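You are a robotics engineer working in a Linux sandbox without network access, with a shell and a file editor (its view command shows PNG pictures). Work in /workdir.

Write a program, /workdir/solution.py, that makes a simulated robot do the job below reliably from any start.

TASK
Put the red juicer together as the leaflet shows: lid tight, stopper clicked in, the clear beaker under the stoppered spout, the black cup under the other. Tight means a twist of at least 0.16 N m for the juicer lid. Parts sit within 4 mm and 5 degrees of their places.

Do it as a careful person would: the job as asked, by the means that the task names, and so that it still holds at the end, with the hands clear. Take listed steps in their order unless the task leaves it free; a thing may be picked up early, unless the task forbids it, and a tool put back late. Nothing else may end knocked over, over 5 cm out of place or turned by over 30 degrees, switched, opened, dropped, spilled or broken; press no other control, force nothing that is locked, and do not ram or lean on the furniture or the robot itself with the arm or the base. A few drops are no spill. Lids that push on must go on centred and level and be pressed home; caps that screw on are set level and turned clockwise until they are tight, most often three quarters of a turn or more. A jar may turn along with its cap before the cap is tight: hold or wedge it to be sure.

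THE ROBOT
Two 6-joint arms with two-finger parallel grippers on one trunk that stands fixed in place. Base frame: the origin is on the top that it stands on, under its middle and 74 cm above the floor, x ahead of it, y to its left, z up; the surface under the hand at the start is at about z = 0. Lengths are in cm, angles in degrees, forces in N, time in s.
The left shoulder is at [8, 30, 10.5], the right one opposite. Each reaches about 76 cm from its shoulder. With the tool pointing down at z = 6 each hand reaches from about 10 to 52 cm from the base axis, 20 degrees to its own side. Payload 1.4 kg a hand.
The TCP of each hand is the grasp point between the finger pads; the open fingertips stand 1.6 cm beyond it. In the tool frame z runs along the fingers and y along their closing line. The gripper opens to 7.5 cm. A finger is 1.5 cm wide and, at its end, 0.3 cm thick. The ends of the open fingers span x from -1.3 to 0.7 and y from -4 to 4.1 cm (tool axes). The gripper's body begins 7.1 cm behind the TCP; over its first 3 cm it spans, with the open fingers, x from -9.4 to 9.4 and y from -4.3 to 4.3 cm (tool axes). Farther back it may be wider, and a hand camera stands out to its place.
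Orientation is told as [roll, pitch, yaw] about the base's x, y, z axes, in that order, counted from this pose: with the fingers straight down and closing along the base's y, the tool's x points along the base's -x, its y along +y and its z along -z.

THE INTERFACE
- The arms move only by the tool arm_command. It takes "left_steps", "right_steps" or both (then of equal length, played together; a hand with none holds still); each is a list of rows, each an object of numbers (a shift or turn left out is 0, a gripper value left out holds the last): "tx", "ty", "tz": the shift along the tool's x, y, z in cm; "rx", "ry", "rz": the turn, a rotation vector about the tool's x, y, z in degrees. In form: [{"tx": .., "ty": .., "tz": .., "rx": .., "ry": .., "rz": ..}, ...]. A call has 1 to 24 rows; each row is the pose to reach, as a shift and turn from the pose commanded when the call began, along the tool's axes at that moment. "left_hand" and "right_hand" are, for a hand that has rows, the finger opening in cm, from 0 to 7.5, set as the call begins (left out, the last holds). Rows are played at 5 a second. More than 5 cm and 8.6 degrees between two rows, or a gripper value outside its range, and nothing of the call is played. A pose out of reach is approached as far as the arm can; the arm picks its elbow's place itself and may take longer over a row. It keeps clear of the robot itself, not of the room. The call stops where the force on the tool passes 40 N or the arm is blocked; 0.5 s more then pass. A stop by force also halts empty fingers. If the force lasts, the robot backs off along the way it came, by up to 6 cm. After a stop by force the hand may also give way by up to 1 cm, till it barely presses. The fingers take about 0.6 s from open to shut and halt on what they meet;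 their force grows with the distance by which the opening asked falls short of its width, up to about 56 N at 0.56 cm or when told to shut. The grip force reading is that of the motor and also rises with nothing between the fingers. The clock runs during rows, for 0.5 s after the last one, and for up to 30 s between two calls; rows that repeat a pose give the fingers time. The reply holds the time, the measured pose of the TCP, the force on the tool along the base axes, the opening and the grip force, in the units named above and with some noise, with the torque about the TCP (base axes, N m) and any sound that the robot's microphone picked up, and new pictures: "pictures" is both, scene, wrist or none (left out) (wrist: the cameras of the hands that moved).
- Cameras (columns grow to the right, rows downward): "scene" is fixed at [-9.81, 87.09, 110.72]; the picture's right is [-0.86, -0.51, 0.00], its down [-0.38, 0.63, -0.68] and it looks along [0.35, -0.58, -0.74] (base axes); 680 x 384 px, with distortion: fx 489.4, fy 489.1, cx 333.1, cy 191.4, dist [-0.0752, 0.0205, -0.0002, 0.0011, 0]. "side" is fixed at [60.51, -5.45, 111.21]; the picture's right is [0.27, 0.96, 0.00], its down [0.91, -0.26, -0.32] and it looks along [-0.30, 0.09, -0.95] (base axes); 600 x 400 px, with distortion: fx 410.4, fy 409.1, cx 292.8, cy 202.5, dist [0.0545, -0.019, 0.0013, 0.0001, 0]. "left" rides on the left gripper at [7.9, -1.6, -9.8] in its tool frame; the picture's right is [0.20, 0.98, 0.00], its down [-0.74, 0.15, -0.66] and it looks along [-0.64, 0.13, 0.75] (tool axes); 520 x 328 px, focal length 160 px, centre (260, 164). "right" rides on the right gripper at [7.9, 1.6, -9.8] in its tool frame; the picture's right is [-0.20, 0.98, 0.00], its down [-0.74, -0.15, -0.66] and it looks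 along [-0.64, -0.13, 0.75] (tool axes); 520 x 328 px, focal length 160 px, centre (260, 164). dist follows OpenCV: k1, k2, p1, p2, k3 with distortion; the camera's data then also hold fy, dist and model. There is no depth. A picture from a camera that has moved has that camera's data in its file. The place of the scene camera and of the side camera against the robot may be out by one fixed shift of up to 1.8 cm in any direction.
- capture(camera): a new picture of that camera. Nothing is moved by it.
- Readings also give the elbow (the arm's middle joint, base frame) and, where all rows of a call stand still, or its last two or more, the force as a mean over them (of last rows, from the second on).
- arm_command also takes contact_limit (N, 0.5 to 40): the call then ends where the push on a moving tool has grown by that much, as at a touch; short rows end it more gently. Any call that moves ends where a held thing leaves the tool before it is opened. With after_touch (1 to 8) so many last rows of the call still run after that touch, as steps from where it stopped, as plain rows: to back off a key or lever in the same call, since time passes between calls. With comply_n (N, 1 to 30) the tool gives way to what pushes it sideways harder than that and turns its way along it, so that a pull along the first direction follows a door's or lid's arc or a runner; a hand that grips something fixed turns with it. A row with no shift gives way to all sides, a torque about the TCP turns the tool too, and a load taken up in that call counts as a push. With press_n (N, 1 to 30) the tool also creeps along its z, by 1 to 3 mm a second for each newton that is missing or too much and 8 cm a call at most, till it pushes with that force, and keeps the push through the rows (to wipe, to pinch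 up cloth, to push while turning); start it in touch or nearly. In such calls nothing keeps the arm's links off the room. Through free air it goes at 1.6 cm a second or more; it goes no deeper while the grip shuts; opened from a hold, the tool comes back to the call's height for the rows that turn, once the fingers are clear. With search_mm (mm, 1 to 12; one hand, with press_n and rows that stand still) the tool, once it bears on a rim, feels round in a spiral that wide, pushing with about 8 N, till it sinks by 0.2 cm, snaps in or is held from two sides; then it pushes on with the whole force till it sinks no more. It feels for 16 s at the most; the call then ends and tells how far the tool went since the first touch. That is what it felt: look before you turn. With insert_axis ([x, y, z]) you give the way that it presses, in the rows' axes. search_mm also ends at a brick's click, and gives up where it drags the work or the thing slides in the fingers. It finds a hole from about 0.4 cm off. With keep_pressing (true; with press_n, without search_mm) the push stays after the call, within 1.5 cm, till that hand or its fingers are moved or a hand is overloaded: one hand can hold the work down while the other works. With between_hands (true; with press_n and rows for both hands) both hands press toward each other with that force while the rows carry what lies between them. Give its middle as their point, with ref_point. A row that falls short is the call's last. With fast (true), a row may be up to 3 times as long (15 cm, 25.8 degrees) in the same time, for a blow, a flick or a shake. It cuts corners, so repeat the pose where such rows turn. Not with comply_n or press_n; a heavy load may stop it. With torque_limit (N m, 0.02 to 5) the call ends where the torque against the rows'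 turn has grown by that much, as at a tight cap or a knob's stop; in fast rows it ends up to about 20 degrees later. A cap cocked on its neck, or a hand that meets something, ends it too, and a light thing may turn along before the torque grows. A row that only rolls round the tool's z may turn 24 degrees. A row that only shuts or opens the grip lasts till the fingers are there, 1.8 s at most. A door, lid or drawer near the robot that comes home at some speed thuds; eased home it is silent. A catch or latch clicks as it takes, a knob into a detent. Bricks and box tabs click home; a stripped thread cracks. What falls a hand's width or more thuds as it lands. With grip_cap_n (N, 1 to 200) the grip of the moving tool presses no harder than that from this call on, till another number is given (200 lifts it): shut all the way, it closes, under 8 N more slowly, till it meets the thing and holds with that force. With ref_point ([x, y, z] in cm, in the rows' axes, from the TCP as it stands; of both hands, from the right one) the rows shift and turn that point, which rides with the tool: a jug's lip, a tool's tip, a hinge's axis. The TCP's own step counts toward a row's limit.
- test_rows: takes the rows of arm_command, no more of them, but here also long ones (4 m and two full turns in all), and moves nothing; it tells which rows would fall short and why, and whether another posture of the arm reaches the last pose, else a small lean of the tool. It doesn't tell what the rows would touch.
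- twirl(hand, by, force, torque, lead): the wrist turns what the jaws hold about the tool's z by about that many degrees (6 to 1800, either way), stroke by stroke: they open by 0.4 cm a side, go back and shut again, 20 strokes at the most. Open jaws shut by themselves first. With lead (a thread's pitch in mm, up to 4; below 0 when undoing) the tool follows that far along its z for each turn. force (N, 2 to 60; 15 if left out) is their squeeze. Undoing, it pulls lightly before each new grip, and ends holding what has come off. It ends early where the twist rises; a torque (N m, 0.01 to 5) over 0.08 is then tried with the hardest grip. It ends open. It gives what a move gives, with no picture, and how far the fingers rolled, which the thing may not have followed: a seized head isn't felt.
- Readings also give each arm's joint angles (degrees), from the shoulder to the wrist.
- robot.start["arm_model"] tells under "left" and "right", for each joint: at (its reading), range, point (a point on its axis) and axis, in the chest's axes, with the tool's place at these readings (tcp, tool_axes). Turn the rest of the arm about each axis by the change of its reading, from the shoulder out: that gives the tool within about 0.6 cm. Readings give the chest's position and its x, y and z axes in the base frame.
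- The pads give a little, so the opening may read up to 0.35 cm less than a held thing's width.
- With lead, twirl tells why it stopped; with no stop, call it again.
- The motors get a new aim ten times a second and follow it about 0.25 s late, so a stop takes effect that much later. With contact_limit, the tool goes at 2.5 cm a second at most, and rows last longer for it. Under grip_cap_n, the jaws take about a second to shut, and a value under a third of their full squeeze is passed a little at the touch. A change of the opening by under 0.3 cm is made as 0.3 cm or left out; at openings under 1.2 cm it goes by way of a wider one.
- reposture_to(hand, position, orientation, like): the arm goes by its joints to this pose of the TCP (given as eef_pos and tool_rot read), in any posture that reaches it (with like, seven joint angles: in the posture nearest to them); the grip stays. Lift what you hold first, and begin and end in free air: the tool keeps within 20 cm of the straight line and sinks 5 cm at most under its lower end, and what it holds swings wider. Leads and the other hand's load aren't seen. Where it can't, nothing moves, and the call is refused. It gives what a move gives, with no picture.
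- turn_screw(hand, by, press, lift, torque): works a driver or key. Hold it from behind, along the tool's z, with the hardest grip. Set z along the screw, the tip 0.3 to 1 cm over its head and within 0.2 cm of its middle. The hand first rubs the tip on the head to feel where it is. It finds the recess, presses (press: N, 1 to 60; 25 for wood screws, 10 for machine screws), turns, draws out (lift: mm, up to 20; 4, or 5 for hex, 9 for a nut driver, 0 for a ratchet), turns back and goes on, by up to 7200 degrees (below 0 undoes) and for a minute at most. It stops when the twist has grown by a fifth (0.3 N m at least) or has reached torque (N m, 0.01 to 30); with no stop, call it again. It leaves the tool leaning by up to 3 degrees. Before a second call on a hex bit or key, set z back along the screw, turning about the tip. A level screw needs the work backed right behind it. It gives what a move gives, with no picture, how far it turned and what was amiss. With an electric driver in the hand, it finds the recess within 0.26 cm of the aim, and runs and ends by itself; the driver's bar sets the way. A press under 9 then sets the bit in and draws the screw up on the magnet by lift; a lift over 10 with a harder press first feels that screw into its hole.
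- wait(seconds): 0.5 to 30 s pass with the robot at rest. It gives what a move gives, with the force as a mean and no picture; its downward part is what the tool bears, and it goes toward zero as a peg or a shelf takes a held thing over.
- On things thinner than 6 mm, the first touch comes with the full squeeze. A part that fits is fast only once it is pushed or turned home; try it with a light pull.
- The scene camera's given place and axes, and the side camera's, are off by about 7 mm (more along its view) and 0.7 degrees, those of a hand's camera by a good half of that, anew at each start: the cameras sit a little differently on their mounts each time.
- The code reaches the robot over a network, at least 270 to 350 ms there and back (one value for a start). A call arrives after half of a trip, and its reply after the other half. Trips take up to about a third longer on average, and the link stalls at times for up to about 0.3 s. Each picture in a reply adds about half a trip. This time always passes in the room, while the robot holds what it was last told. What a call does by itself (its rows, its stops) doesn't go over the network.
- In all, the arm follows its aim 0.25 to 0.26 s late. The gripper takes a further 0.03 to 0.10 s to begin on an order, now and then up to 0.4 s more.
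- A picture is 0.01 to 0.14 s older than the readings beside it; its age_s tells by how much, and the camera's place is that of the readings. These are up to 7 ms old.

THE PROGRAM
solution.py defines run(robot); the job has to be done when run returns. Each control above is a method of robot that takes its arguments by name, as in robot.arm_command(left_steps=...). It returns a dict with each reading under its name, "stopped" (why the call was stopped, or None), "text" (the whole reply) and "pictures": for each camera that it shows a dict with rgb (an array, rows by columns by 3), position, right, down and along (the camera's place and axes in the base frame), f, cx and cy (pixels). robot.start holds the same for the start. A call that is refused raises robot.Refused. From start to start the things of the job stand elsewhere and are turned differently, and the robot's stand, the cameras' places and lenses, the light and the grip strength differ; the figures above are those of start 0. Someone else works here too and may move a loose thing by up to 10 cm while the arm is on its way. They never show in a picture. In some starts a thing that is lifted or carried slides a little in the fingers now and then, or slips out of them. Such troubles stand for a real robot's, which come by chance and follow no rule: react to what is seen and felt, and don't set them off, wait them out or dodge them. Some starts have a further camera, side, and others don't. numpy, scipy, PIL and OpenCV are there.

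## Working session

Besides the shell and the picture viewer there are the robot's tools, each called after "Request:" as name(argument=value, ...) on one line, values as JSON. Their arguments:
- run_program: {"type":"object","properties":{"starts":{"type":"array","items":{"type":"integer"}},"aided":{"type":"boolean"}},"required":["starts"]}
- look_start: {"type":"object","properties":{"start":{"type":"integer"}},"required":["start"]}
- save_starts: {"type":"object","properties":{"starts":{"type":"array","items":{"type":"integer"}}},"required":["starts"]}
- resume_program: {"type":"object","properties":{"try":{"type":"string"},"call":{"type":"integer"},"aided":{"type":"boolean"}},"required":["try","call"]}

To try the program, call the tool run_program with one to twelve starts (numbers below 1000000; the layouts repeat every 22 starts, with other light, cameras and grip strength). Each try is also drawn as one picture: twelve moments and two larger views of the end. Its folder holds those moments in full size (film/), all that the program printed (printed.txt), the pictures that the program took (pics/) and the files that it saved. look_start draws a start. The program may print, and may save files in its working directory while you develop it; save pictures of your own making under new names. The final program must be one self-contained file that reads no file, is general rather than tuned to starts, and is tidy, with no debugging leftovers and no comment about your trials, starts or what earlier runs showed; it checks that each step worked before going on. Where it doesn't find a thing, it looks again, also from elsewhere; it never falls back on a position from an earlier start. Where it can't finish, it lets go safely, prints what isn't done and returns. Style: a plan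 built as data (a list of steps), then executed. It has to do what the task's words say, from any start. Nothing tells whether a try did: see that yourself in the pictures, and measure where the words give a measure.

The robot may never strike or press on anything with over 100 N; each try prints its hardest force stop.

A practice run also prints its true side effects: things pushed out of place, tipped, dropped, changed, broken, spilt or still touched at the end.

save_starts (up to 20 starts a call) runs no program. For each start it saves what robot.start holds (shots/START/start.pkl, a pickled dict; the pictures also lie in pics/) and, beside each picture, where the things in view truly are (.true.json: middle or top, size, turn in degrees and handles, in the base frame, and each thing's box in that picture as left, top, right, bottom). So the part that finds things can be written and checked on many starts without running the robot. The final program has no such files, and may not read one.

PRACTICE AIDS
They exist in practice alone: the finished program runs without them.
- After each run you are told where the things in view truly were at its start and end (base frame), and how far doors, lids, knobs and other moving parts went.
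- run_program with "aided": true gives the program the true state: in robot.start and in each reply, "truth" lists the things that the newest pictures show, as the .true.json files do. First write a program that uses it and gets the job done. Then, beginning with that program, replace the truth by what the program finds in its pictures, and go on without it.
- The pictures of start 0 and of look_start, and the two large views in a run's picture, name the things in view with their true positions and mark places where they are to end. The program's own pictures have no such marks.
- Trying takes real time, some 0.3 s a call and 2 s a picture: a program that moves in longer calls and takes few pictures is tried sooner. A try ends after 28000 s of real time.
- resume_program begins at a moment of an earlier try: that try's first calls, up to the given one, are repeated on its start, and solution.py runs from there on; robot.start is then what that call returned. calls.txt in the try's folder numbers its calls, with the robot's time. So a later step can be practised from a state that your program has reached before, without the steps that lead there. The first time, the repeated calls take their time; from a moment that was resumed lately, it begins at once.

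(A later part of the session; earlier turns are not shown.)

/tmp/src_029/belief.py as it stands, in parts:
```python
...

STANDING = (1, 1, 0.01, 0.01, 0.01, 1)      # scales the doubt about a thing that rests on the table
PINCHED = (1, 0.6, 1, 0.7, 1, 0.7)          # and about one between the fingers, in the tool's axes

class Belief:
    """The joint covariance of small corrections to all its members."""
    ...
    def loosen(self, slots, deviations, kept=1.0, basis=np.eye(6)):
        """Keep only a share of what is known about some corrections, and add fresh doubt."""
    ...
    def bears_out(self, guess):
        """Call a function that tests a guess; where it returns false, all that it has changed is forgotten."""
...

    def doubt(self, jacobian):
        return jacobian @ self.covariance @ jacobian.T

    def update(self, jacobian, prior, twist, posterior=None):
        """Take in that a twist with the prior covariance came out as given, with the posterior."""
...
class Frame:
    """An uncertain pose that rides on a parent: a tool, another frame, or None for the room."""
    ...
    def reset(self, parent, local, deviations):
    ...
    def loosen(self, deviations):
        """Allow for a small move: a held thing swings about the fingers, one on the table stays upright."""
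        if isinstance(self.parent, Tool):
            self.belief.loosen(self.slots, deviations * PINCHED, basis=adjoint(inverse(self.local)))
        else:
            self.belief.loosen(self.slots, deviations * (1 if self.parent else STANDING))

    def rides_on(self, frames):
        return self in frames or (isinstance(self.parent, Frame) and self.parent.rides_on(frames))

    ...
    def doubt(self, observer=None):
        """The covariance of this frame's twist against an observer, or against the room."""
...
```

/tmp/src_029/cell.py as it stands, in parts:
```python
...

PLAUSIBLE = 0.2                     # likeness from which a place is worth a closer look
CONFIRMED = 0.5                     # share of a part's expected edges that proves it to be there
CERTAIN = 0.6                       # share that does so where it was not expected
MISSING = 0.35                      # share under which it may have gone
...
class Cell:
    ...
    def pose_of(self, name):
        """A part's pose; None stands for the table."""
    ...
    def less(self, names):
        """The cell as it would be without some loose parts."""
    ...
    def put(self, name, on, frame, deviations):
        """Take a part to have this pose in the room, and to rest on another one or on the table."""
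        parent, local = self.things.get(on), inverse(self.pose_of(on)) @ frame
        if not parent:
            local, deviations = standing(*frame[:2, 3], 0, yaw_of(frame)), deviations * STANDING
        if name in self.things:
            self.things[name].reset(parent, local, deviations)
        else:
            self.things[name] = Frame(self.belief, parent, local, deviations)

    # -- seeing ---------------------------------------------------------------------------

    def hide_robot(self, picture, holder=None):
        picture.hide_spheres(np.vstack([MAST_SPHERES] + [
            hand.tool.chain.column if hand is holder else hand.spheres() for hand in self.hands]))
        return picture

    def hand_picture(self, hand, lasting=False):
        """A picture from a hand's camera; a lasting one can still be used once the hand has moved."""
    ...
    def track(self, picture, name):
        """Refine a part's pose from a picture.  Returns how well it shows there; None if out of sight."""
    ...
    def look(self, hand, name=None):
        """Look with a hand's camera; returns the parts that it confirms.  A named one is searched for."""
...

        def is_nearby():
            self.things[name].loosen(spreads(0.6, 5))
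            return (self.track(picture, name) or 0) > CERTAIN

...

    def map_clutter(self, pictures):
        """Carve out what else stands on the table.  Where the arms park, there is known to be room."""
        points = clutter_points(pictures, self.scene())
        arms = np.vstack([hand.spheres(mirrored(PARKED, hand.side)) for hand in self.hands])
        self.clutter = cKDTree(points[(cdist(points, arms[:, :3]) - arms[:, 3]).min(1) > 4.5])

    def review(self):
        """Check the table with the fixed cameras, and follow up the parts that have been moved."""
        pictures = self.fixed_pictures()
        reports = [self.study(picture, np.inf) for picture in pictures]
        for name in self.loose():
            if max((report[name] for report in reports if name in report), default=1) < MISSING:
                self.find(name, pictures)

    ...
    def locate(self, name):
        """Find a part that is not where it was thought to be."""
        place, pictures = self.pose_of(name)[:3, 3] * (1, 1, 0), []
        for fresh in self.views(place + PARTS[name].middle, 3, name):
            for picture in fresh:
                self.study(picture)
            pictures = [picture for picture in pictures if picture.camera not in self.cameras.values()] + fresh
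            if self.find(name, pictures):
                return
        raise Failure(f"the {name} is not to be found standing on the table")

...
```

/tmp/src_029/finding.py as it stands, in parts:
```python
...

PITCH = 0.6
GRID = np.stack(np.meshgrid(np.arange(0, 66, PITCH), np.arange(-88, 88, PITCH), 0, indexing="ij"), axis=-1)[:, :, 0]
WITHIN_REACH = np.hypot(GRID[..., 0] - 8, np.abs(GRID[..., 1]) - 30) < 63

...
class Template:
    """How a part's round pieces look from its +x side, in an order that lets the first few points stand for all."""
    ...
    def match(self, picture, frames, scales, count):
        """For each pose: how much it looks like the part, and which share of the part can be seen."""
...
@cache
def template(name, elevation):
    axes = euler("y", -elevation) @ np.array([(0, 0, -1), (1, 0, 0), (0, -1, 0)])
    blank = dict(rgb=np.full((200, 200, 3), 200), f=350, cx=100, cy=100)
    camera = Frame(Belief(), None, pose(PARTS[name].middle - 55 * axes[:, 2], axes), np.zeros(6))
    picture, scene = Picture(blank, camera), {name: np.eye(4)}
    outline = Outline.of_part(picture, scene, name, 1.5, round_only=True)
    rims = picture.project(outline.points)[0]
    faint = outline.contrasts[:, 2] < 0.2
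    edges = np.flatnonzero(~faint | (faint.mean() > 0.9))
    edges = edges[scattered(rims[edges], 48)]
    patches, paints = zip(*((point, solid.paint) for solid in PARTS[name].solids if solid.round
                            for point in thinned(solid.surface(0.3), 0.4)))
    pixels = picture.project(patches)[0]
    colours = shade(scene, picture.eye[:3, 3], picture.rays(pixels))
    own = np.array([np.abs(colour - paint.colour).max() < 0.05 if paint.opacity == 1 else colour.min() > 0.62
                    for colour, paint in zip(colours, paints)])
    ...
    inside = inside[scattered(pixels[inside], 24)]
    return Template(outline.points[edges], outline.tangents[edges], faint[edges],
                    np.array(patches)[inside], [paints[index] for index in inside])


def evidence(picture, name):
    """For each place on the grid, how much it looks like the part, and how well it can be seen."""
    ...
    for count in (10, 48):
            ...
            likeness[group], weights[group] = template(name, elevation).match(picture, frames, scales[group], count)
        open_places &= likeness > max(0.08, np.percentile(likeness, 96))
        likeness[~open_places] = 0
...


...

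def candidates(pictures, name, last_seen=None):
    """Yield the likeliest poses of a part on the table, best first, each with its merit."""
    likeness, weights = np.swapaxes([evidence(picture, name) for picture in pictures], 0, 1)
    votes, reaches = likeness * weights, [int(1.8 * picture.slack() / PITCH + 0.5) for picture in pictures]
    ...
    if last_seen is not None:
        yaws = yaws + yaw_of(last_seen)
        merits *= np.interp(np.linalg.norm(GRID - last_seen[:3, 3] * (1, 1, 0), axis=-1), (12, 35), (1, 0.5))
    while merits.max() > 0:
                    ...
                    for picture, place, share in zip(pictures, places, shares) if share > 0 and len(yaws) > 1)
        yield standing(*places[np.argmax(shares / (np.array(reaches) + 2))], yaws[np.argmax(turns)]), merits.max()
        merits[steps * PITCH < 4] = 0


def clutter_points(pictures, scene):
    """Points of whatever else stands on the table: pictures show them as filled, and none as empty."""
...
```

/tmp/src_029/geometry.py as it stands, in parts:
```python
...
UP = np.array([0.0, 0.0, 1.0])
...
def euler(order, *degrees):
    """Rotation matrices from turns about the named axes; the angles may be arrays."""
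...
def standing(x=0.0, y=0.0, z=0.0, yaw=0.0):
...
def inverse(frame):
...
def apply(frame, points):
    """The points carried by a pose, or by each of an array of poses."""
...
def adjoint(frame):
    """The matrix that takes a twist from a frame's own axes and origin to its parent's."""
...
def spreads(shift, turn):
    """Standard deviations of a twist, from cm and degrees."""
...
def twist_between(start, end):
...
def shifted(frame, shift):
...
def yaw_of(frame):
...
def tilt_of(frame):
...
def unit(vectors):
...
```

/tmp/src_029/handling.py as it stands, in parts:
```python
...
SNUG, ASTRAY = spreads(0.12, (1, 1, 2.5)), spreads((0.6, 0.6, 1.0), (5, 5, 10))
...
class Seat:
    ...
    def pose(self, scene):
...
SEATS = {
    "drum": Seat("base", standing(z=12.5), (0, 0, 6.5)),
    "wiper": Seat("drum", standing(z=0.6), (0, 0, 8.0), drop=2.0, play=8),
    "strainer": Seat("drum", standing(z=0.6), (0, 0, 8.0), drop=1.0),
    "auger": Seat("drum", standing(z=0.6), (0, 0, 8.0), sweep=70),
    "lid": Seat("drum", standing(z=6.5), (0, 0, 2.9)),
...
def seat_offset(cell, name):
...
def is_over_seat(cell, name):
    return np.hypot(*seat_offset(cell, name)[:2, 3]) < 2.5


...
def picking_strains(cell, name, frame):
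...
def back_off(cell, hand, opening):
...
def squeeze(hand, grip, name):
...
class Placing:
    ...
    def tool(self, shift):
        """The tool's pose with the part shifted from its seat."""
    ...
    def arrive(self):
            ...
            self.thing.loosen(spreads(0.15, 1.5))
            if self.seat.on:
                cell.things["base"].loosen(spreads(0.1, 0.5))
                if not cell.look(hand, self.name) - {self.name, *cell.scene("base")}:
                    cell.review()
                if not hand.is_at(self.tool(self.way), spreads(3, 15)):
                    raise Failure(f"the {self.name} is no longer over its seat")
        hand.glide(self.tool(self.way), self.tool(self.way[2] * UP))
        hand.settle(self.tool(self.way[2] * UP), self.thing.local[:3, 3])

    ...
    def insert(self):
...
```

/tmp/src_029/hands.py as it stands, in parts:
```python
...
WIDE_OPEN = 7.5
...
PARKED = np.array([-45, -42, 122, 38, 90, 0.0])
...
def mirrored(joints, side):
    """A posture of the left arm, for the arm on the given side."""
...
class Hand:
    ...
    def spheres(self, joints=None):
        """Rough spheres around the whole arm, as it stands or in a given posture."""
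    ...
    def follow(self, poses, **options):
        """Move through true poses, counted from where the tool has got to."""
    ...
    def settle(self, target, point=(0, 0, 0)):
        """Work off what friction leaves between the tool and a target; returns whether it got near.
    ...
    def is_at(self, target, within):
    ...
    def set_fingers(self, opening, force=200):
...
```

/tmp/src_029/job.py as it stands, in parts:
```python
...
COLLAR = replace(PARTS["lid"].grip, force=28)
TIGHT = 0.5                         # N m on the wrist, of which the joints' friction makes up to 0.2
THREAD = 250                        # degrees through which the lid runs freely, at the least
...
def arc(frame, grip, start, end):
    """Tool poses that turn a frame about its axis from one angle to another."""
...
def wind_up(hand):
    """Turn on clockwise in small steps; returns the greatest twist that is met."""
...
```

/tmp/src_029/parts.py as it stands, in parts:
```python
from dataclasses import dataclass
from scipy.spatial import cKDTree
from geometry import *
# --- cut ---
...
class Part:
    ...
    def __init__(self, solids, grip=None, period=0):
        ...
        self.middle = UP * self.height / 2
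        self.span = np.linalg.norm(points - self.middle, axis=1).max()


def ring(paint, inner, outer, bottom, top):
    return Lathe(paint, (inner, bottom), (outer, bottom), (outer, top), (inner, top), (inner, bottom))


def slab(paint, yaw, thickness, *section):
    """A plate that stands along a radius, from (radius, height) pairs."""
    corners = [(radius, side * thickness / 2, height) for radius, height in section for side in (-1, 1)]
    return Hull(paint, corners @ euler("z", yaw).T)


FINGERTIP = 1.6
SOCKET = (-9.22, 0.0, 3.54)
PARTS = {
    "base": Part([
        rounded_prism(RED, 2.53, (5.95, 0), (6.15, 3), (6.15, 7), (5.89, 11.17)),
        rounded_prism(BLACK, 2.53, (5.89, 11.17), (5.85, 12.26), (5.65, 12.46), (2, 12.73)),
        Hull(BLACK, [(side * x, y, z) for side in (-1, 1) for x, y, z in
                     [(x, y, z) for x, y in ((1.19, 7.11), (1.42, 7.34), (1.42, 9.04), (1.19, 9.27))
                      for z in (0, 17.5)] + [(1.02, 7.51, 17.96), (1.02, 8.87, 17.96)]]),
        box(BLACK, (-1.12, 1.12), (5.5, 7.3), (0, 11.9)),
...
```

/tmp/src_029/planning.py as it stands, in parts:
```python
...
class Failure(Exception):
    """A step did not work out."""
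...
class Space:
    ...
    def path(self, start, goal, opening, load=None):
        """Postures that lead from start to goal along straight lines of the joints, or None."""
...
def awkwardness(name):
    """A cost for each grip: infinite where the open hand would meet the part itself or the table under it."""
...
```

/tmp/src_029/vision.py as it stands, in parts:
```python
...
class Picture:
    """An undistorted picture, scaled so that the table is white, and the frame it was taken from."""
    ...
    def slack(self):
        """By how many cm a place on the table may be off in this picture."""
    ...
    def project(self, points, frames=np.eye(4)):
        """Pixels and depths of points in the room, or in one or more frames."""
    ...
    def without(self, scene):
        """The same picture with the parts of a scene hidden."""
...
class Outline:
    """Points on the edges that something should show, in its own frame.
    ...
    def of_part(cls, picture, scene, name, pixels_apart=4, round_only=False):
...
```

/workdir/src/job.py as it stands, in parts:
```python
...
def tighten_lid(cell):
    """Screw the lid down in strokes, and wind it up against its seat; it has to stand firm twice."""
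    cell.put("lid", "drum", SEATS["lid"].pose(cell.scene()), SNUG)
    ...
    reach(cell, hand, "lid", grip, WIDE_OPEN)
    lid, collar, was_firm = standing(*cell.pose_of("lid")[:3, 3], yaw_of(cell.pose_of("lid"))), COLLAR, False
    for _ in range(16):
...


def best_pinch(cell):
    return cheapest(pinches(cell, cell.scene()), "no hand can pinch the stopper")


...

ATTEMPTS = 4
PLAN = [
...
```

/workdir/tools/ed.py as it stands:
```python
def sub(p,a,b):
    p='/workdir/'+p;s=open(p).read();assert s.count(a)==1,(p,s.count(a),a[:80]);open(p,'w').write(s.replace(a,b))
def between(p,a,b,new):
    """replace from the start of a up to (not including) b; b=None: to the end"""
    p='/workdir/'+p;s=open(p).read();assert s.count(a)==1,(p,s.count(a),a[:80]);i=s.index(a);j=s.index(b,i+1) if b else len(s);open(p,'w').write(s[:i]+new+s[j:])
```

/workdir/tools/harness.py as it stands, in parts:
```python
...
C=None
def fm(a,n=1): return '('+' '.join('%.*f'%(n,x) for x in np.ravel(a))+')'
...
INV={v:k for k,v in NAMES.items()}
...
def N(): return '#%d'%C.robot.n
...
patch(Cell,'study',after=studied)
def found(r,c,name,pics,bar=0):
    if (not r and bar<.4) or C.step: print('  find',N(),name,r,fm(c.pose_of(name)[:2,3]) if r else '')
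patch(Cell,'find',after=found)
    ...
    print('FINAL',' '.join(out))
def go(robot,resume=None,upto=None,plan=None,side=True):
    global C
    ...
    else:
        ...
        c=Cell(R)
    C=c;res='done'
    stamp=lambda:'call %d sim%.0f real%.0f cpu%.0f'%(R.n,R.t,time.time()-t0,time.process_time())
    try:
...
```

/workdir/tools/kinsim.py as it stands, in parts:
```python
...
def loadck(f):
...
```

View /workdir/view/map.png

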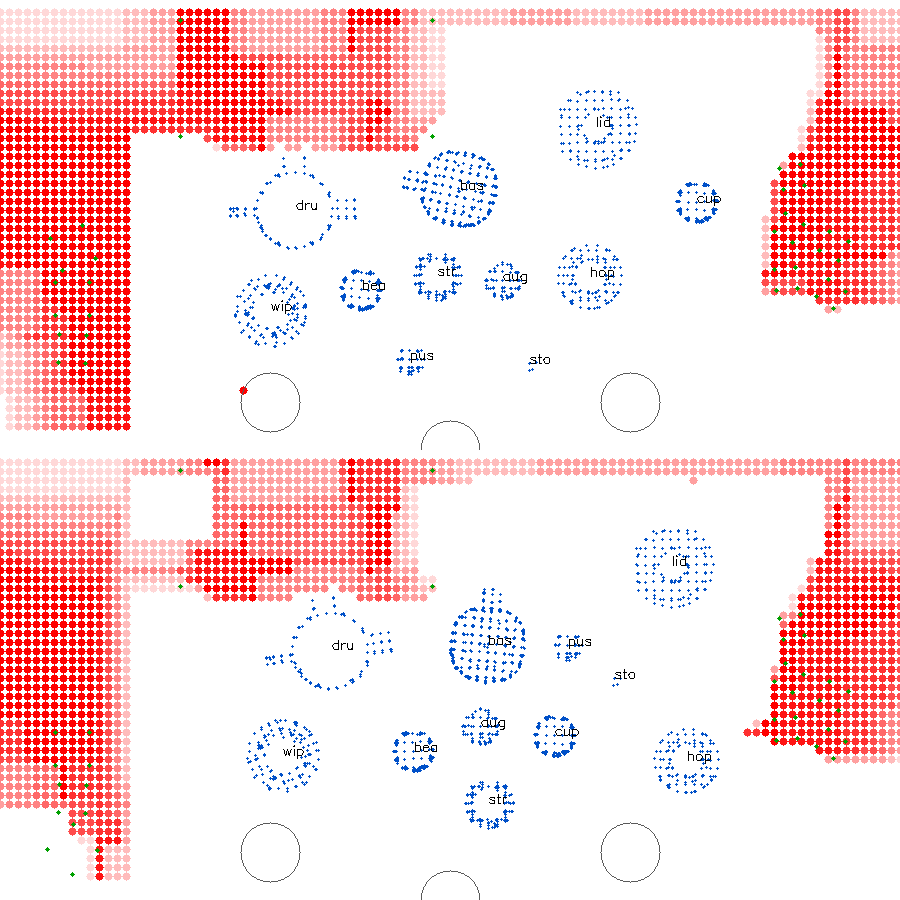

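```bash
cd /workdir && sed -n 1,95p src/geometry.py; sed -n 1,60p src/kinematics.py
```

```text
import numpy as np
from scipy.spatial import ConvexHull
from scipy.spatial.transform import Rotation
# --- cut ---

# ----------------------------------------------------------------------------------------
# Poses and solids.  Lengths are in cm; a pose is a 4 x 4 matrix.
# ----------------------------------------------------------------------------------------

UP = np.array([0.0, 0.0, 1.0])
TOOL_DOWN = np.diag([-1.0, 1.0, -1.0])


def rotation(vector):
    """The matrix of a rotation vector in radians."""
    return Rotation.from_rotvec(vector).as_matrix()


def euler(order, *degrees):
    """Rotation matrices from turns about the named axes; the angles may be arrays."""
    angles = np.stack(np.broadcast_arrays(*degrees), axis=-1)
    matrices = Rotation.from_euler(order, angles.reshape(-1, len(order)), degrees=True).as_matrix()
    return matrices.reshape(*angles.shape[:-1], 3, 3)


def turn_of(matrix):
    """The rotation vector, in radians, of a rotation matrix or pose."""
    return Rotation.from_matrix(matrix[..., :3, :3]).as_rotvec()


def pose(position=(0, 0, 0), axes=np.eye(3)):
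    """A pose, or an array of them."""
    result = np.zeros((*np.broadcast_shapes(np.shape(position)[:-1], np.shape(axes)[:-2]), 4, 4))
    result[..., :3, :3], result[..., :3, 3], result[..., 3, 3] = axes, position, 1
    return result


def standing(x=0.0, y=0.0, z=0.0, yaw=0.0):
    return pose(np.stack(np.broadcast_arrays(x, y, z), axis=-1), euler("z", yaw))


def inverse(frame):
    return pose(-frame[:3, :3].T @ frame[:3, 3], frame[:3, :3].T)


def apply(frame, points):
    """The points carried by a pose, or by each of an array of poses."""
    origin = frame[:3, 3] if frame.ndim == 2 else frame[..., None, :3, 3]
    return np.asarray(points) @ np.swapaxes(frame[..., :3, :3], -1, -2) + origin


def nudged(frame, twist):
    """The pose shifted by twist[:3] and turned about its origin by twist[3:], in world axes."""
    return pose(frame[:3, 3] + twist[:3], rotation(twist[3:]) @ frame[:3, :3])


def twisted(frame, twist):
    """The pose shifted by twist[:3] and turned about its origin by twist[3:], in its own axes."""
    return frame @ pose(twist[:3], rotation(twist[3:]))


def adjoint(frame):
    """The matrix that takes a twist from a frame's own axes and origin to its parent's."""
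    axes = frame[:3, :3]
    return np.block([[axes, np.cross(frame[:3, 3], axes.T).T], [np.zeros((3, 3)), axes]])


def spreads(shift, turn):
    """Standard deviations of a twist, from cm and degrees."""
    return np.r_[np.broadcast_to(shift, 3), np.radians(np.broadcast_to(turn, 3))]


def twist_between(start, end):
    return np.r_[end[:3, 3] - start[:3, 3], turn_of(end[:3, :3] @ start[:3, :3].T)]


def shifted(frame, shift):
    return pose(frame[..., :3, 3] + shift, frame[..., :3, :3])


def yaw_of(frame):
    return np.degrees(np.arctan2(frame[1, 0] - frame[0, 1], frame[0, 0] + frame[1, 1]))


def tilt_of(frame):
    return np.degrees(np.arccos(np.clip(frame[2, 2], -1, 1)))


def wrapped(degrees, period=360):
    return (degrees + period / 2) % period - period / 2


def unit(vectors):
    return vectors / np.maximum(np.linalg.norm(vectors, axis=-1, keepdims=True), 1e-9)

from parts import *
# --- cut ---

# ----------------------------------------------------------------------------------------
# The arms' build.  Joint angles are in degrees, six to an arm, from the shoulder out.
# ----------------------------------------------------------------------------------------

SIDES = {"left": 1, "right": -1}
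JOINTS = [0, 1, 3, 4, 5, 6]         # the readings list a seventh joint, which is locked

# A finger in tool axes, with y counted outward from its pad: two convex pieces, and the
# edges of it that the hand's camera sees.
KNEE = [(0.68, 0, -1.2), (0.68, 0.68, -1.2), (-3.0, 0.1, -1.2), (-3.0, 0.4, -1.2)]
FINGER = ([(0.68, 0, 1.62), (0.68, 0.22, 1.62), (-0.4, 0, 1.62), (-0.4, 0.22, 1.62), *KNEE],
          [*KNEE, (0.7, 2.35, -5.15), (0.7, 0.5, -6.8), (0.7, 2.45, -6.8), (-8.6, 0.35, -6.6), (-8.6, 2.45, -6.8)])
FINGER_EDGES = np.array([[(0.66, 0.66, -1.0), (0.66, 0.24, 1.3)], [(0.7, 2.1, -4.75), (0.7, 0.8, -1.6)],
                         [(-1.6, -0.02, 0.3), (-5.0, 0.2, -3.4)], [(0.46, 0.17, 1.64), (0.46, 0.09, 1.64)]])
HAND_CAMERA = np.array([7.85, -1.62, -9.85])


def beads(start, end, radius):
    """Spheres (x, y, z, radius) that stand in for a rod."""
    count = int(np.linalg.norm(np.subtract(end, start)) / radius) + 2
    return np.c_[np.linspace(start, end, count), np.full(count, radius)]


def carried(frames, spheres):
    points = apply(frames, spheres[:, :3])
    return np.concatenate([points, np.broadcast_to(spheres[:, 3:], (*points.shape[:-1], 1))], axis=-1)


FINGER_SPHERES = np.vstack([
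    beads((0.54, 0.12, 1.47), (-0.3, 0.12, 1.47), 0.14), beads((0.46, 0.15, 1.1), (0.35, 0.33, -1.2), 0.25),
    beads((-0.5, 0.14, 1.15), (-2.7, 0.25, -1.3), 0.22), beads((-0.3, 0.22, 0.2), (-1.2, 0.3, -1.3), 0.3),
    beads((0.28, 0.38, -1.5), (0.25, 1.88, -5.1), 0.43), beads((0.25, 0.55, -2.2), (0.25, 0.9, -6.2), 0.45),
    beads((-2.8, 0.5, -1.9), (-8.0, 0.9, -6.2), 0.55), beads((-1.1, 0.6, -2.2), (-1.8, 1.3, -5.0), 0.7),
    beads((-0.4, 1.5, -5.9), (-7.8, 1.5, -6.4), 1.1)])
PALM_SPHERES = np.vstack(
    [beads((x, -3.2, -8.2), (x, 3.2, -8.2), 1.8) for x in (-1.1, -4.4, -7.6)]
    + [beads((-4.4, 0, -11), (-4.4, 0, -17), 3.5)])
MAST_SPHERES = np.vstack([beads((0, 0, 0), (0, 0, 1), 5.8), beads((0, 0, 6), (-11, 0, 37), 3.5),
                          beads((-11, 0, 37), (-10, 0, 62), 5)])


class Chain:
    """An arm's kinematics: a turntable, three parallel hinges, a sideways hinge and a roll."""

    def __init__(self, side, start):
        model = start["arm_model"][side]
        chest = pose(start["chest position"], np.transpose(start["chest axes"]))
        self.mirror = np.array([SIDES[side], 1, 1, 1, SIDES[side], SIDES[side]])
        angles = np.radians(self.joints(model["at"]))
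        points = apply(chest, model["point"])[JOINTS]
        roll_axis = chest[:3, :3] @ model["axis"][-1]
        wrist = points[5] + roll_axis * ((points[4] - points[5]) @ roll_axis)
        self.limits = np.sort(self.joints(np.transpose(model["range"])).T)
        self.foot = points[0] * (1, 1, 0)
        self.wrist = np.array(model["tool_axes"]) @ (chest[:3, :3].T @ (wrist - chest[:3, 3]) - model["tcp"])
        # In the arm's upright plane a point is the complex number reach + i * height.
        knots = (np.vstack([points[1:4], wrist]) - self.foot) @ (np.cos(angles[0]), -np.sin(angles[0]), 1j)
```

```bash
cd /workdir && cat > /tmp/f.py <<'EOF'
from kinsim import *
from scipy.spatial import ConvexHull
def lying(part):
    P=part.tree.data;sec=np.c_[np.hypot(*P[:,:2].T),P[:,2]];H=ConvexHull(np.vstack([sec,sec*(-1,1)]));com=np.array([0,P[:,2].mean()])
    eq=H.equations[np.abs(H.equations[:,1])<.8];eq=eq[eq[:,0]>0];e=eq[(eq[:,:2]@com+eq[:,2]).argmax()]
    t=np.degrees(np.arctan2(e[0],-e[1]));R=pose(axes=euler('y',t));m=apply(R,part.middle)
    return shifted(R,(-m[0],0,-e[2])),t
c=loadck('runs/029_start72/ck5.pkl');c.clutter=cKDTree(np.empty((0,3)));rng=np.random.default_rng(0)
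for n in ('auger','pusher','strainer','hopper','lid','stopper','cup'):
    R,t=lying(PARTS[n]);d=c.less([k for k in c.things if k!=n]);ok=[];tl=[]
    stands={h:np.min([picking_strains(d,n,standing(x,y))[h].min(-1,keepdims=True) for x,y in((25,0),(35,25),(35,-25),(45,0))],axis=0) for h in c.hands}
    for _ in range(40):
        F=standing(rng.uniform(15,50),rng.uniform(-45,45),0,rng.uniform(0,360))@R;p=picking_strains(d,n,F)
        b=min(((p[h]+stands[h]+awkwardness(n)).min(),TILTS[np.unravel_index((p[h]+stands[h]+awkwardness(n)).argmin(),p[h].shape)[0]]) for h in c.hands);ok.append(b[0]);tl.append(b[1])
    ok=np.array(ok);print(n,'tilt%.0f'%t,'minz %.2f'%apply(R,PARTS[n].skin)[:,2].min(),'feasible',np.isfinite(ok).mean(),'usable',TILTS[np.isfinite(awkwardness(n)).any((1,2))][[0,-1]],'median',np.median(ok).round(1),np.array(tl)[np.isfinite(ok)].astype(int)[:15])
EOF
tools/py /tmp/f.py
```

```text
auger tilt81 minz 0.01 feasible 0.925 usable [10. 70.] median 2.7 [65 45 55 60 60 60 70 55 60 60 70 65 40 55 65]
pusher tilt84 minz 0.37 feasible 0.85 usable [10. 75.] median 3.7 [70 65 75 50 45 45 70 75 55 45 45 75 70 45 65]
strainer tilt76 minz 0.00 feasible 0.9 usable [10. 65.] median 1.1 [35 10 15 40 60 15 45 35 50 60 65 20 50 30 30]
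hopper tilt57 minz 0.00 feasible 0.975 usable [10. 60.] median 1.1 [10 55 60 10 10 10 50 60 10 10 10 45 10 55 10]
lid tilt126 minz 0.64 feasible 0.0 usable [10. 65.] median inf []
stopper tilt90 minz 1.07 feasible 0.0 usable [10. 50.] median inf []
cup tilt87 minz 0.00 feasible 0.875 usable [10. 60.] median 1.5 [45 45 55 45 45 45 45 50 35 45 40 40 45 35 40]
```

```bash
cd /workdir && cat /tmp/ks5.txt | cut -c1-200; grep -n "bears_out" src/*.py tools/*.py | cut -c1-140; sed -n 1,100p src/vision.py
```

```text
src/belief.py:32:    def bears_out(self, guess):
src/cell.py:124:        if name and name not in seen and self.belief.bears_out(is_nearby):
src/cell.py:141:            if merit > PLAUSIBLE and self.belief.bears_out(partial(stands_at, frame)):
import cv2
from functools import cached_property
from belief import *
# --- cut ---

# ----------------------------------------------------------------------------------------
# Pictures, and fitting the parts' outlines to the edges in them.
# ----------------------------------------------------------------------------------------

EDGE_BIAS = 0.22                    # pixels by which an edge shows up on its dark side
DIRECTIONS = 16
MODEL_ERROR = np.diag(spreads(0.03, 0.15) ** 2)


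def camera_pose(data):
    left, _, right = np.linalg.svd(np.transpose([data["right"], data["down"], data["along"]]))
    return pose(data["position"], left @ right)


class Picture:
    """An undistorted picture, scaled so that the table is white, and the frame it was taken from."""

    def __init__(self, data, camera):
        self.camera, self.eye = camera, camera.pose
        self.focal, self.centre = data["f"], np.array([data["cx"], data["cy"]]) - 0.5
        image = data["rgb"].astype(np.float32)
        if "dist" in data:
            lens, ideal = (np.array([[self.focal, 0, self.centre[0]], [0, fy, self.centre[1]], [0, 0, 1]])
                           for fy in (data["fy"], self.focal))
            maps = cv2.initUndistortRectifyMap(lens, np.array(data["dist"]), None, ideal, image.shape[1::-1], cv2.CV_32F)
            image = cv2.remap(image, *maps, cv2.INTER_CUBIC, borderMode=cv2.BORDER_REPLICATE)
        grey = image[np.ptp(image, axis=2) < 0.3 * image.max(2)]
        white = np.median(grey[grey.sum(1) >= np.percentile(grey.sum(1), 60)], axis=0)
        self.image = cv2.GaussianBlur(image / white, (0, 0), 0.7)
        self.size = np.array(image.shape[1::-1])
        self.hidden = np.pad(np.zeros(self.size[::-1] - 6, np.uint8), 3, constant_values=1)

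    def refresh(self):
        """Take over what has been learnt about the camera's pose."""
        self.eye = self.camera.pose

    def slack(self):
        """By how many cm a place on the table may be off in this picture."""
        distance = self.eye[2, 3] / max(-self.eye[2, 2], 0.6)
        moves = adjoint(pose(-distance * UP))[:2]
        return np.sqrt(np.trace(moves @ self.camera.doubt() @ moves.T))

    def project(self, points, frames=np.eye(4)):
        """Pixels and depths of points in the room, or in one or more frames."""
        local = apply(inverse(self.eye) @ frames, points)
        return local[..., :2] / np.maximum(local[..., 2:], 0.5) * self.focal + self.centre, local[..., 2]

    def rays(self, pixels):
        return unit(np.c_[(pixels - self.centre) / self.focal, np.ones(len(pixels))]) @ self.eye[:3, :3].T

    def indices(self, pixels):
        """The rows and columns of the nearest pixels."""
        columns, rows = (np.clip(pixels[..., k] + 0.5, 0, self.size[k] - 1).astype(int) for k in (0, 1))
        return rows, columns

    def covers(self, pixels):
        return self.hidden[self.indices(pixels)] == 0

    def shows(self, points):
        pixels, depths = self.project(points)
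        return (depths > 2) & self.covers(pixels)

    def hide_hull(self, corners, border=9):
        outline = cv2.convexHull(self.project(corners)[0].round().astype(np.int32))
        cv2.fillConvexPoly(self.hidden, outline, 1)
        cv2.polylines(self.hidden, [outline], True, 1, border)

    def hide_spheres(self, spheres):
        corners = unit(np.array([(x, y, z) for x in (-1, 0, 1) for y in (-1, 0, 1) for z in (-1, 0, 1)]))
        for sphere in spheres[self.project(spheres[:, :3])[1] > spheres[:, 3] + 2]:
            self.hide_hull(sphere[:3] + sphere[3] * corners)

    def without(self, scene):
        """The same picture with the parts of a scene hidden."""
        self.refresh()
        rest = copy.copy(self)
        rest.hidden, rest.edge_distances = self.hidden.copy(), self.edge_distances
        for name, frame in scene.items():
            if self.project(PARTS[name].skin, frame)[1].min() > 2:
                for solid in PARTS[name].solids:
                    rest.hide_hull(apply(frame, solid.corners), 3)
        return rest

    def gradient(self):
        """How fast the blue rises to the right and downward; every paint is darker in it than the table."""
        return [cv2.Sobel(self.image[..., 2], cv2.CV_32F, *order) / 8 for order in ((1, 0), (0, 1))]

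    @cached_property
    def edge_distances(self):
        """Quarter pixels to the nearest strong and faint edge, for each direction of brightening."""
        across, down = self.gradient()
        slope, angle = np.hypot(across, down), np.arctan2(down, across)
        kinds = slope > 0.035, (slope > 0.013) & (cv2.dilate(slope, np.ones((3, 3))) < 0.08)
        ways = [np.cos(angle - np.float32(2 * np.pi * k / DIRECTIONS)) > 0.9 for k in range(DIRECTIONS)]
        return np.array([[cv2.convertScaleAbs(cv2.distanceTransform(np.uint8(~(kind & way)), cv2.DIST_L2, 3).clip(0, 63), alpha=4)
```

```bash
cd /workdir && cat > /tmp/e.py <<'EOF'
from ed import *
sub('src/geometry.py','def wrapped(','''def is_toppled(frame):
    return tilt_of(frame) > 45


def wrapped(''')
sub('src/parts.py','''        self.span = np.linalg.norm(points - self.middle, axis=1).max()
''','''        self.span = np.linalg.norm(points - self.middle, axis=1).max()

    @cached_property
    def lying(self):
        """Its pose when it lies on its side, with its middle over the origin and its top toward +x."""
        points = self.tree.data
        section = np.c_[np.hypot(*points[:, :2].T), points[:, 2]]
        faces = ConvexHull(np.vstack([section, section * (-1, 1)])).equations
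        across, along, offset = max(faces[faces[:, 0] > 0.6], key=lambda face: face @ (0, points[:, 2].mean(), 1))
        return pose((-across * self.height / 2, 0, -offset), euler("y", np.degrees(np.arctan2(across, -along))))

    def resting(self, heading):
        """Its pose on the table's origin: lying toward a heading, or upright for None."""
        return np.eye(4) if heading is None else standing(yaw=heading) @ self.lying

    def at_rest(self, frame):
        """The pose of rest on the table that is nearest to a given pose."""
        if is_toppled(frame):
            heading = np.degrees(np.arctan2(frame[1, 2], frame[0, 2]))
            return standing(*apply(frame, self.middle)[:2]) @ self.resting(heading)
        return standing(*frame[:2, 3], 0, yaw_of(frame))
''')
sub('src/parts.py','from dataclasses import dataclass\n','from dataclasses import dataclass\nfrom functools import cached_property\n')
sub('src/belief.py','''PINCHED = (1, 0.6, 1, 0.7, 1, 0.7)          # and about one between the fingers, in the tool's axes''','''TOPPLED = (1, 1, 0.15, 0.5, 0.5, 1.3)       # about one that lies on its side
PINCHED = (1, 0.6, 1, 0.7, 1, 0.7)          # and about one between the fingers, in the tool's axes''')
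sub('src/belief.py','a thing that rests on the table','a thing that stands on the table')
between('src/belief.py','    def bears_out(self, guess):','    def doubt(self, jacobian)','''    def tried(self, guess, bar=np.inf):
        """Call a function that scores a guess.  Unless the score is over a bar, all that it has changed is undone."""
        members, covariance = list(self.members), self.covariance.copy()
        states = [dict(vars(member)) for member in members]
        score = guess()
        if score <= bar:
            self.members, self.covariance = members, covariance
            for member, state in zip(members, states):
                vars(member).update(state)
        return score

''')
between('src/belief.py','''        """Allow for a small move: a held''','    def rides_on','''        """Allow for a small move: a held thing swings about the fingers, one on the table stays on it."""
        if isinstance(self.parent, Tool):
            self.belief.loosen(self.slots, deviations * PINCHED, basis=adjoint(inverse(self.local)))
        elif self.parent:
            self.belief.loosen(self.slots, deviations)
        else:
            scales = TOPPLED if is_toppled(self.local) else STANDING
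            self.belief.loosen(self.slots, deviations * scales, basis=adjoint(pose(axes=self.local[:3, :3].T)))

''')
between('src/cell.py','''        parent, local = self.things.get(on), inverse''','    # -- seeing','''        parent = self.things.get(on)
        local = inverse(parent.pose) @ frame if parent else PARTS[name].at_rest(frame)
        if name not in self.things:
            self.things[name] = Frame(self.belief, parent, local, np.zeros(6))
        self.things[name].reset(parent, local, np.zeros(6))
        self.things[name].loosen(deviations)

''')
between('src/cell.py','        def is_nearby():','    def map_clutter','''        def nearby():
            self.things[name].loosen(spreads(0.6, 5))
            return self.track(picture, name) or 0

        if name and name not in seen and self.belief.tried(nearby, CERTAIN) > CERTAIN:
            seen.add(name)
        return seen

    def find(self, name, pictures, bar=MISSING, toppled=False):
        """Search the table for a part whose outline shows better than a bar.  Returns whether it was found."""
        known = self.pose_of(name) if name in self.things else None
        rests = [picture.without(self.scene(name)) for picture in pictures]
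        pictures = sorted(pictures, key=Picture.slack)

        def showing(frame):
            self.put(name, None, frame, spreads(pictures[0].slack() + 0.8, 6))
            agreements = [self.track(picture, name) for picture in pictures]
            agreements = [agreement for agreement in agreements if agreement is not None]
            return np.mean(agreements) if agreements and np.percentile(agreements, 75) > CONFIRMED else 0

        frames = likeliest(islice(candidates(rests, name, known), 3), 3)
        if toppled:
            lying = (option for heading in range(0, 360, 15) for option in islice(candidates(rests, name, known, heading), 1))
            frames = sorted(frames + likeliest(lying, 8), key=lambda frame: -self.belief.tried(partial(showing, frame)))
        for frame in frames:
            if self.belief.tried(partial(showing, frame), bar) > bar:
                return True
            if known is None:
                self.things.pop(name)
        return False

''')
between('src/cell.py','''        """Carve out what else''','    def review(self)','''        """Carve out what else stands on the table.  Where the arms stand and park, there is known to be room."""
        points = clutter_points(pictures, self.scene())
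        arms = np.vstack([hand.spheres(mirrored(PARKED, hand.side)) for hand in self.hands])
        feet = np.array([hand.tool.chain.foot for hand in self.hands])
        self.clutter = cKDTree(points[((cdist(points, arms[:, :3]) - arms[:, 3]).min(1) > 4.5)
                                      & (cdist(points[:, :2], feet[:, :2]).min(1) > 12)])

''')
sub('src/cell.py','''            if self.find(name, pictures):
                return
        raise Failure(f"the {name} is not to be found standing on the table")''','''            if self.find(name, pictures, 0.7) or self.find(name, pictures, toppled=not PARTS[name].period):
                return
        raise Failure(f"the {name} is not to be found on the table")''')
sub('src/cell.py','PLAUSIBLE = 0.2                     # likeness from which a place is worth a closer look\n','')
sub('src/finding.py','PITCH = 0.6\n','PITCH = 0.6\nPLAUSIBLE = 0.2                     # likeness from which a place is worth a closer look\n')
between('src/finding.py','def template(name, elevation):','    faint = outline.contrasts','''def template(name, elevation, heading):
    axes, rest = euler("y", -elevation) @ np.array([(0, 0, -1), (1, 0, 0), (0, -1, 0)]), PARTS[name].resting(heading)
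    blank = dict(rgb=np.full((200, 200, 3), 200), f=350, cx=100, cy=100)
    camera = Frame(Belief(), None, pose(apply(rest, PARTS[name].middle) - 55 * axes[:, 2], axes), np.zeros(6))
    picture, scene = Picture(blank, camera), {name: rest}
    outline = Outline.of_part(picture, scene, name, 1.5, round_only=True)
    rims = picture.project(outline.points, rest)[0]
''')
sub('src/finding.py','    pixels = picture.project(patches)[0]\n','    pixels = picture.project(patches, rest)[0]\n')
sub('src/finding.py','''    return Template(outline.points[edges], outline.tangents[edges], faint[edges],
                    np.array(patches)[inside], [paints[index] for index in inside])''','''    return Template(apply(rest, outline.points[edges]), outline.tangents[edges] @ rest[:3, :3].T, faint[edges],
                    apply(rest, patches)[inside], [paints[index] for index in inside])''')
between('src/finding.py','def evidence(picture, name):','        open_places &= likeness','''def evidence(picture, name, heading):
    """For each place on the grid, how much it looks like the part at rest, and how well it can be seen."""
    likeness, weights = np.zeros((2, *WITHIN_REACH.shape))
    middles = GRID + apply(PARTS[name].resting(heading), PARTS[name].middle)
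    toward, (pixels, depths) = picture.eye[:3, 3] - middles, picture.project(middles)
    scales = picture.focal / np.linalg.norm(toward, axis=-1)
    elevations = 10 * np.round(np.degrees(np.arcsin(unit(toward)[..., 2])) / 10)
    yaws, turns = np.degrees(np.arctan2(toward[..., 1], toward[..., 0])), np.zeros_like(scales)
    if heading is not None:
        turns = np.round((heading - yaws) / 30) % 12 * 30
        yaws = heading - turns
    open_places = WITHIN_REACH & (depths > 8) & (pixels > 0).all(-1) & (pixels < picture.size).all(-1) & (elevations > 10)
    for count in (10, 48):
        for elevation, turn in set(zip(elevations[open_places], turns[open_places])):
            group = open_places & (elevations == elevation) & (turns == turn)
            likeness[group], weights[group] = template(name, elevation, None if heading is None else turn).match(
                picture, standing(*GRID[group].T, yaws[group]), scales[group], count)
''')
sub('src/finding.py','''def candidates(pictures, name, last_seen=None):
    """Yield the likeliest poses of a part on the table, best first, each with its merit."""
    likeness, weights = np.swapaxes([evidence(picture, name) for picture in pictures], 0, 1)''','''def candidates(pictures, name, last_seen, heading=None):
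    """Yield the merits and poses of a part's likely places, best first: upright, or lying toward a heading."""
    likeness, weights = np.swapaxes([evidence(picture, name, heading) for picture in pictures], 0, 1)''')
sub('src/finding.py','        yaws = yaws + yaw_of(last_seen)\n','        yaws = yaws + yaw_of(last_seen) * (heading is None)\n')
sub('src/finding.py','''        yield standing(*places[np.argmax(shares / (np.array(reaches) + 2))], yaws[np.argmax(turns)]), merits.max()
        merits[steps * PITCH < 4] = 0
''','''        place = places[np.argmax(shares / (np.array(reaches) + 2))]
        yield merits.max(), standing(*place, yaws[np.argmax(turns)]) @ PARTS[name].resting(heading)
        merits[steps * PITCH < 4] = 0


def likeliest(options, count):
    """Of merits and poses, the poses of the best few that are worth a closer look."""
    return [frame for merit, frame in sorted(options, key=lambda option: -option[0])[:count] if merit > PLAUSIBLE]
''')
sub('src/handling.py','''    return np.hypot(*seat_offset(cell, name)[:2, 3]) < 2.5''','''    offset = seat_offset(cell, name)
    return np.hypot(*offset[:2, 3]) < 2.5 and not is_toppled(offset)''')
sub('src/handling.py','''            if self.seat.on:
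                cell.things["base"].loosen(spreads(0.1, 0.5))
                if not cell.look(hand, self.name) - {self.name, *cell.scene("base")}:
                    cell.review()
                if not hand.is_at(self.tool(self.way), spreads(3, 15)):
                    raise Failure(f"the {self.name} is no longer over its seat")''','''            cell.things["base"].loosen(spreads(0.1, 0.5))
            seen = cell.look(hand, self.name)
            if self.seat.on and not seen - {self.name, *cell.scene("base")}:
                cell.review()
            if not hand.is_at(self.tool(self.way), spreads(3, 15)):
                raise Failure(f"the {self.name} is no longer over its seat")''')
between('src/job.py','''    lid, collar, was_firm =''','def best_pinch','''    lid, collar, firm = standing(*cell.pose_of("lid")[:3, 3], yaw_of(cell.pose_of("lid"))), COLLAR, 0
    for _ in range(16):
        squeeze(hand, collar, "lid")
        start, limit = hand.pose, 0.3 if cell.screwed - stroke > THREAD else 0.7
        met = firm or hand.follow(arc(lid, grip, 0, stroke + 12), torque_limit=limit) or hand.twist > limit
        twist = wind_up(hand) if met else 0
        angle = np.degrees(twist_between(start, hand.pose)[5])
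        cell.screwed -= angle
        hand.set_fingers(WIDE_OPEN)
        firm = firm + 1 if twist >= TIGHT - 0.05 and cell.screwed > THREAD - 30 else 0
        if firm >= (2 if angle > -10 else 3):
            back_off(cell, hand, WIDE_OPEN)
            cell.things["base"].loosen(spreads(0.2, 3))
            cell.put("lid", "drum", shifted(SEATS["lid"].pose(cell.scene()), -0.2 * UP), SNUG)
            cell.look(hand)
            return
        collar = replace(collar, force=collar.force + 5 * (not firm and cell.screwed > THREAD + 60))
        hand.follow(arc(lid, grip, angle, 0))
        hand.settle(lid @ grip)
    raise Failure("the lid does not get tight")


''')
sub('src/job.py','it has to stand firm twice."""','it has to stand firm repeatedly."""')
sub('src/job.py','ATTEMPTS = 4','ATTEMPTS = 6')
sub('tools/harness.py','''def found(r,c,name,pics,bar=0):
    if (not r and bar<.4) or C.step: print('  find',N(),name,r,fm(c.pose_of(name)[:2,3]) if r else '')''','''def found(r,c,name,pics,bar=0,toppled=False):
    if (not r and bar<.4) or C.step: print('  find',N(),name,bar,toppled,r,fm(apply(c.pose_of(name),PARTS[name].middle))+' tilt%.0f'%tilt_of(c.pose_of(name)) if r else '','true',fm(C.robot.truth[INV[name]]['centre']) if INV[name] in C.robot.truth else '','cpu%.0f'%time.process_time())''')
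EOF
tools/py /tmp/e.py; grep -n "evidence\|candidates\|template(" tools/*.py | cut -c1-120; cat /tmp/ks5.txt | cut -c1-200
```

```text
(no output)
```

```bash
cd /workdir && cat > /tmp/e.py <<'EOF'
from ed import *
sub('tools/harness.py',"plan=None,side=True):","plan=None,side=True,fix=None):")
sub('tools/harness.py',"    C=c;res='done'","    C=c;res='done'\n    if fix: fix(c)")
EOF
tools/py /tmp/e.py; cat > solution.py <<'EOF'
import sys; sys.path.insert(0,'/workdir/tools')
from harness import *
def fix(c):
    P=c.clutter.data;c.clutter=cKDTree(P[np.hypot(P[:,0]-8,abs(P[:,1])-30)>12])
def run(robot): go(robot,resume=('029_start72',5),upto=6,fix=fix)
EOF
sleep 200; cat /tmp/ks5.txt | cut -c1-200; cat /tmp/ks.err | tail -n 5; pgrep -f kinsim | wc -l
```

```text
                                                        ~~~~~~~~~~~~~~~~~~~^^^^^^^
  File "/workdir/src/parts.py", line 81, in at_rest
    if is_toppled(frame):
       ^^^^^^^^^^
NameError: name 'is_toppled' is not defined
3
```

Request:
resume_program(try="runs/029_start72", call=120, aided=true)

```text
start 72: the program ran to its end; ended at 373 s after 66 calls; force stops 0; side effects: none; picture: runs/030_start72/film.png
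truly, at the start (base frame, cm): juicer base middle [43.2, -0.2, 9.0], turned -10.0 degrees; juicer drum middle [40.6, 25.9, 3.8], turned -90.0 degrees; wiper frame middle [22.6, 29.7, 2.5], turned -128.0 degrees; juicer strainer middle [28.5, 1.9, 3.2], turned -91.0 degrees; auger middle [27.8, -9.1, 3.7], turned -116.0 degrees; hopper middle [28.6, -23.4, 2.6], turned -104.0 degrees; pusher middle [14.5, 6.5, 4.5], turned -27.0 degrees; juice beaker middle [26.2, 14.6, 5.3], turned -118.0 degrees; pulp cup middle [41.0, -41.2, 5.3], turned 83.0 degrees; juicer lid middle [53.5, -24.3, 3.8], turned -145.0 degrees; spout stopper middle [14.0, -13.5, 1.3], turned 111.0 degrees; leaflet middle [61.9, 24.0, 13.3], turned -90.0 degrees; beet shot bottle middle [37.0, -56.5, 4.1], turned -121.0 degrees; berry shot bottle middle [45.5, -57.0, 4.1], turned -80.0 degrees; carrot shot bottle middle [28.5, -56.0, 4.1], turned -84.0 degrees; pineapple ring middle [33.6, 62.9, 1.7], turned 111.0 degrees
truly, at the end (base frame, cm): juicer base middle [43.2, -0.2, 9.0], turned -10.0 degrees; juicer drum middle [43.0, -0.4, 16.3], turned -10.0 degrees; wiper frame middle [43.1, -1.5, 15.6], turned 170.0 degrees; juicer strainer middle [43.0, -1.6, 16.3], turned -83.0 degrees; auger middle [43.0, -1.6, 16.8], turned -79.0 degrees; hopper middle [28.6, -23.4, 2.6], turned -104.0 degrees; pusher middle [14.5, 6.5, 4.5], turned -27.0 degrees; juice beaker middle [26.2, 14.6, 5.3], turned -118.0 degrees; pulp cup middle [41.0, -41.2, 5.3], turned 83.0 degrees; juicer lid middle [53.5, -24.3, 3.8], turned -145.0 degrees; spout stopper middle [14.0, -13.5, 1.3], turned 111.0 degrees; orange slice middle [25.2, 62.9, 1.7], turned -90.0 degrees; kiwi slice middle [16.8, 62.9, 1.7],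 turned 178.0 degrees; pineapple ring middle [33.6, 62.9, 1.7], turned 111.0 degrees; pineapple ring middle [8.4, 62.9, 1.7], turned 44.0 degrees; pineapple ring middle [25.2, 71.3, 1.7], turned -23.0 degrees
done
```

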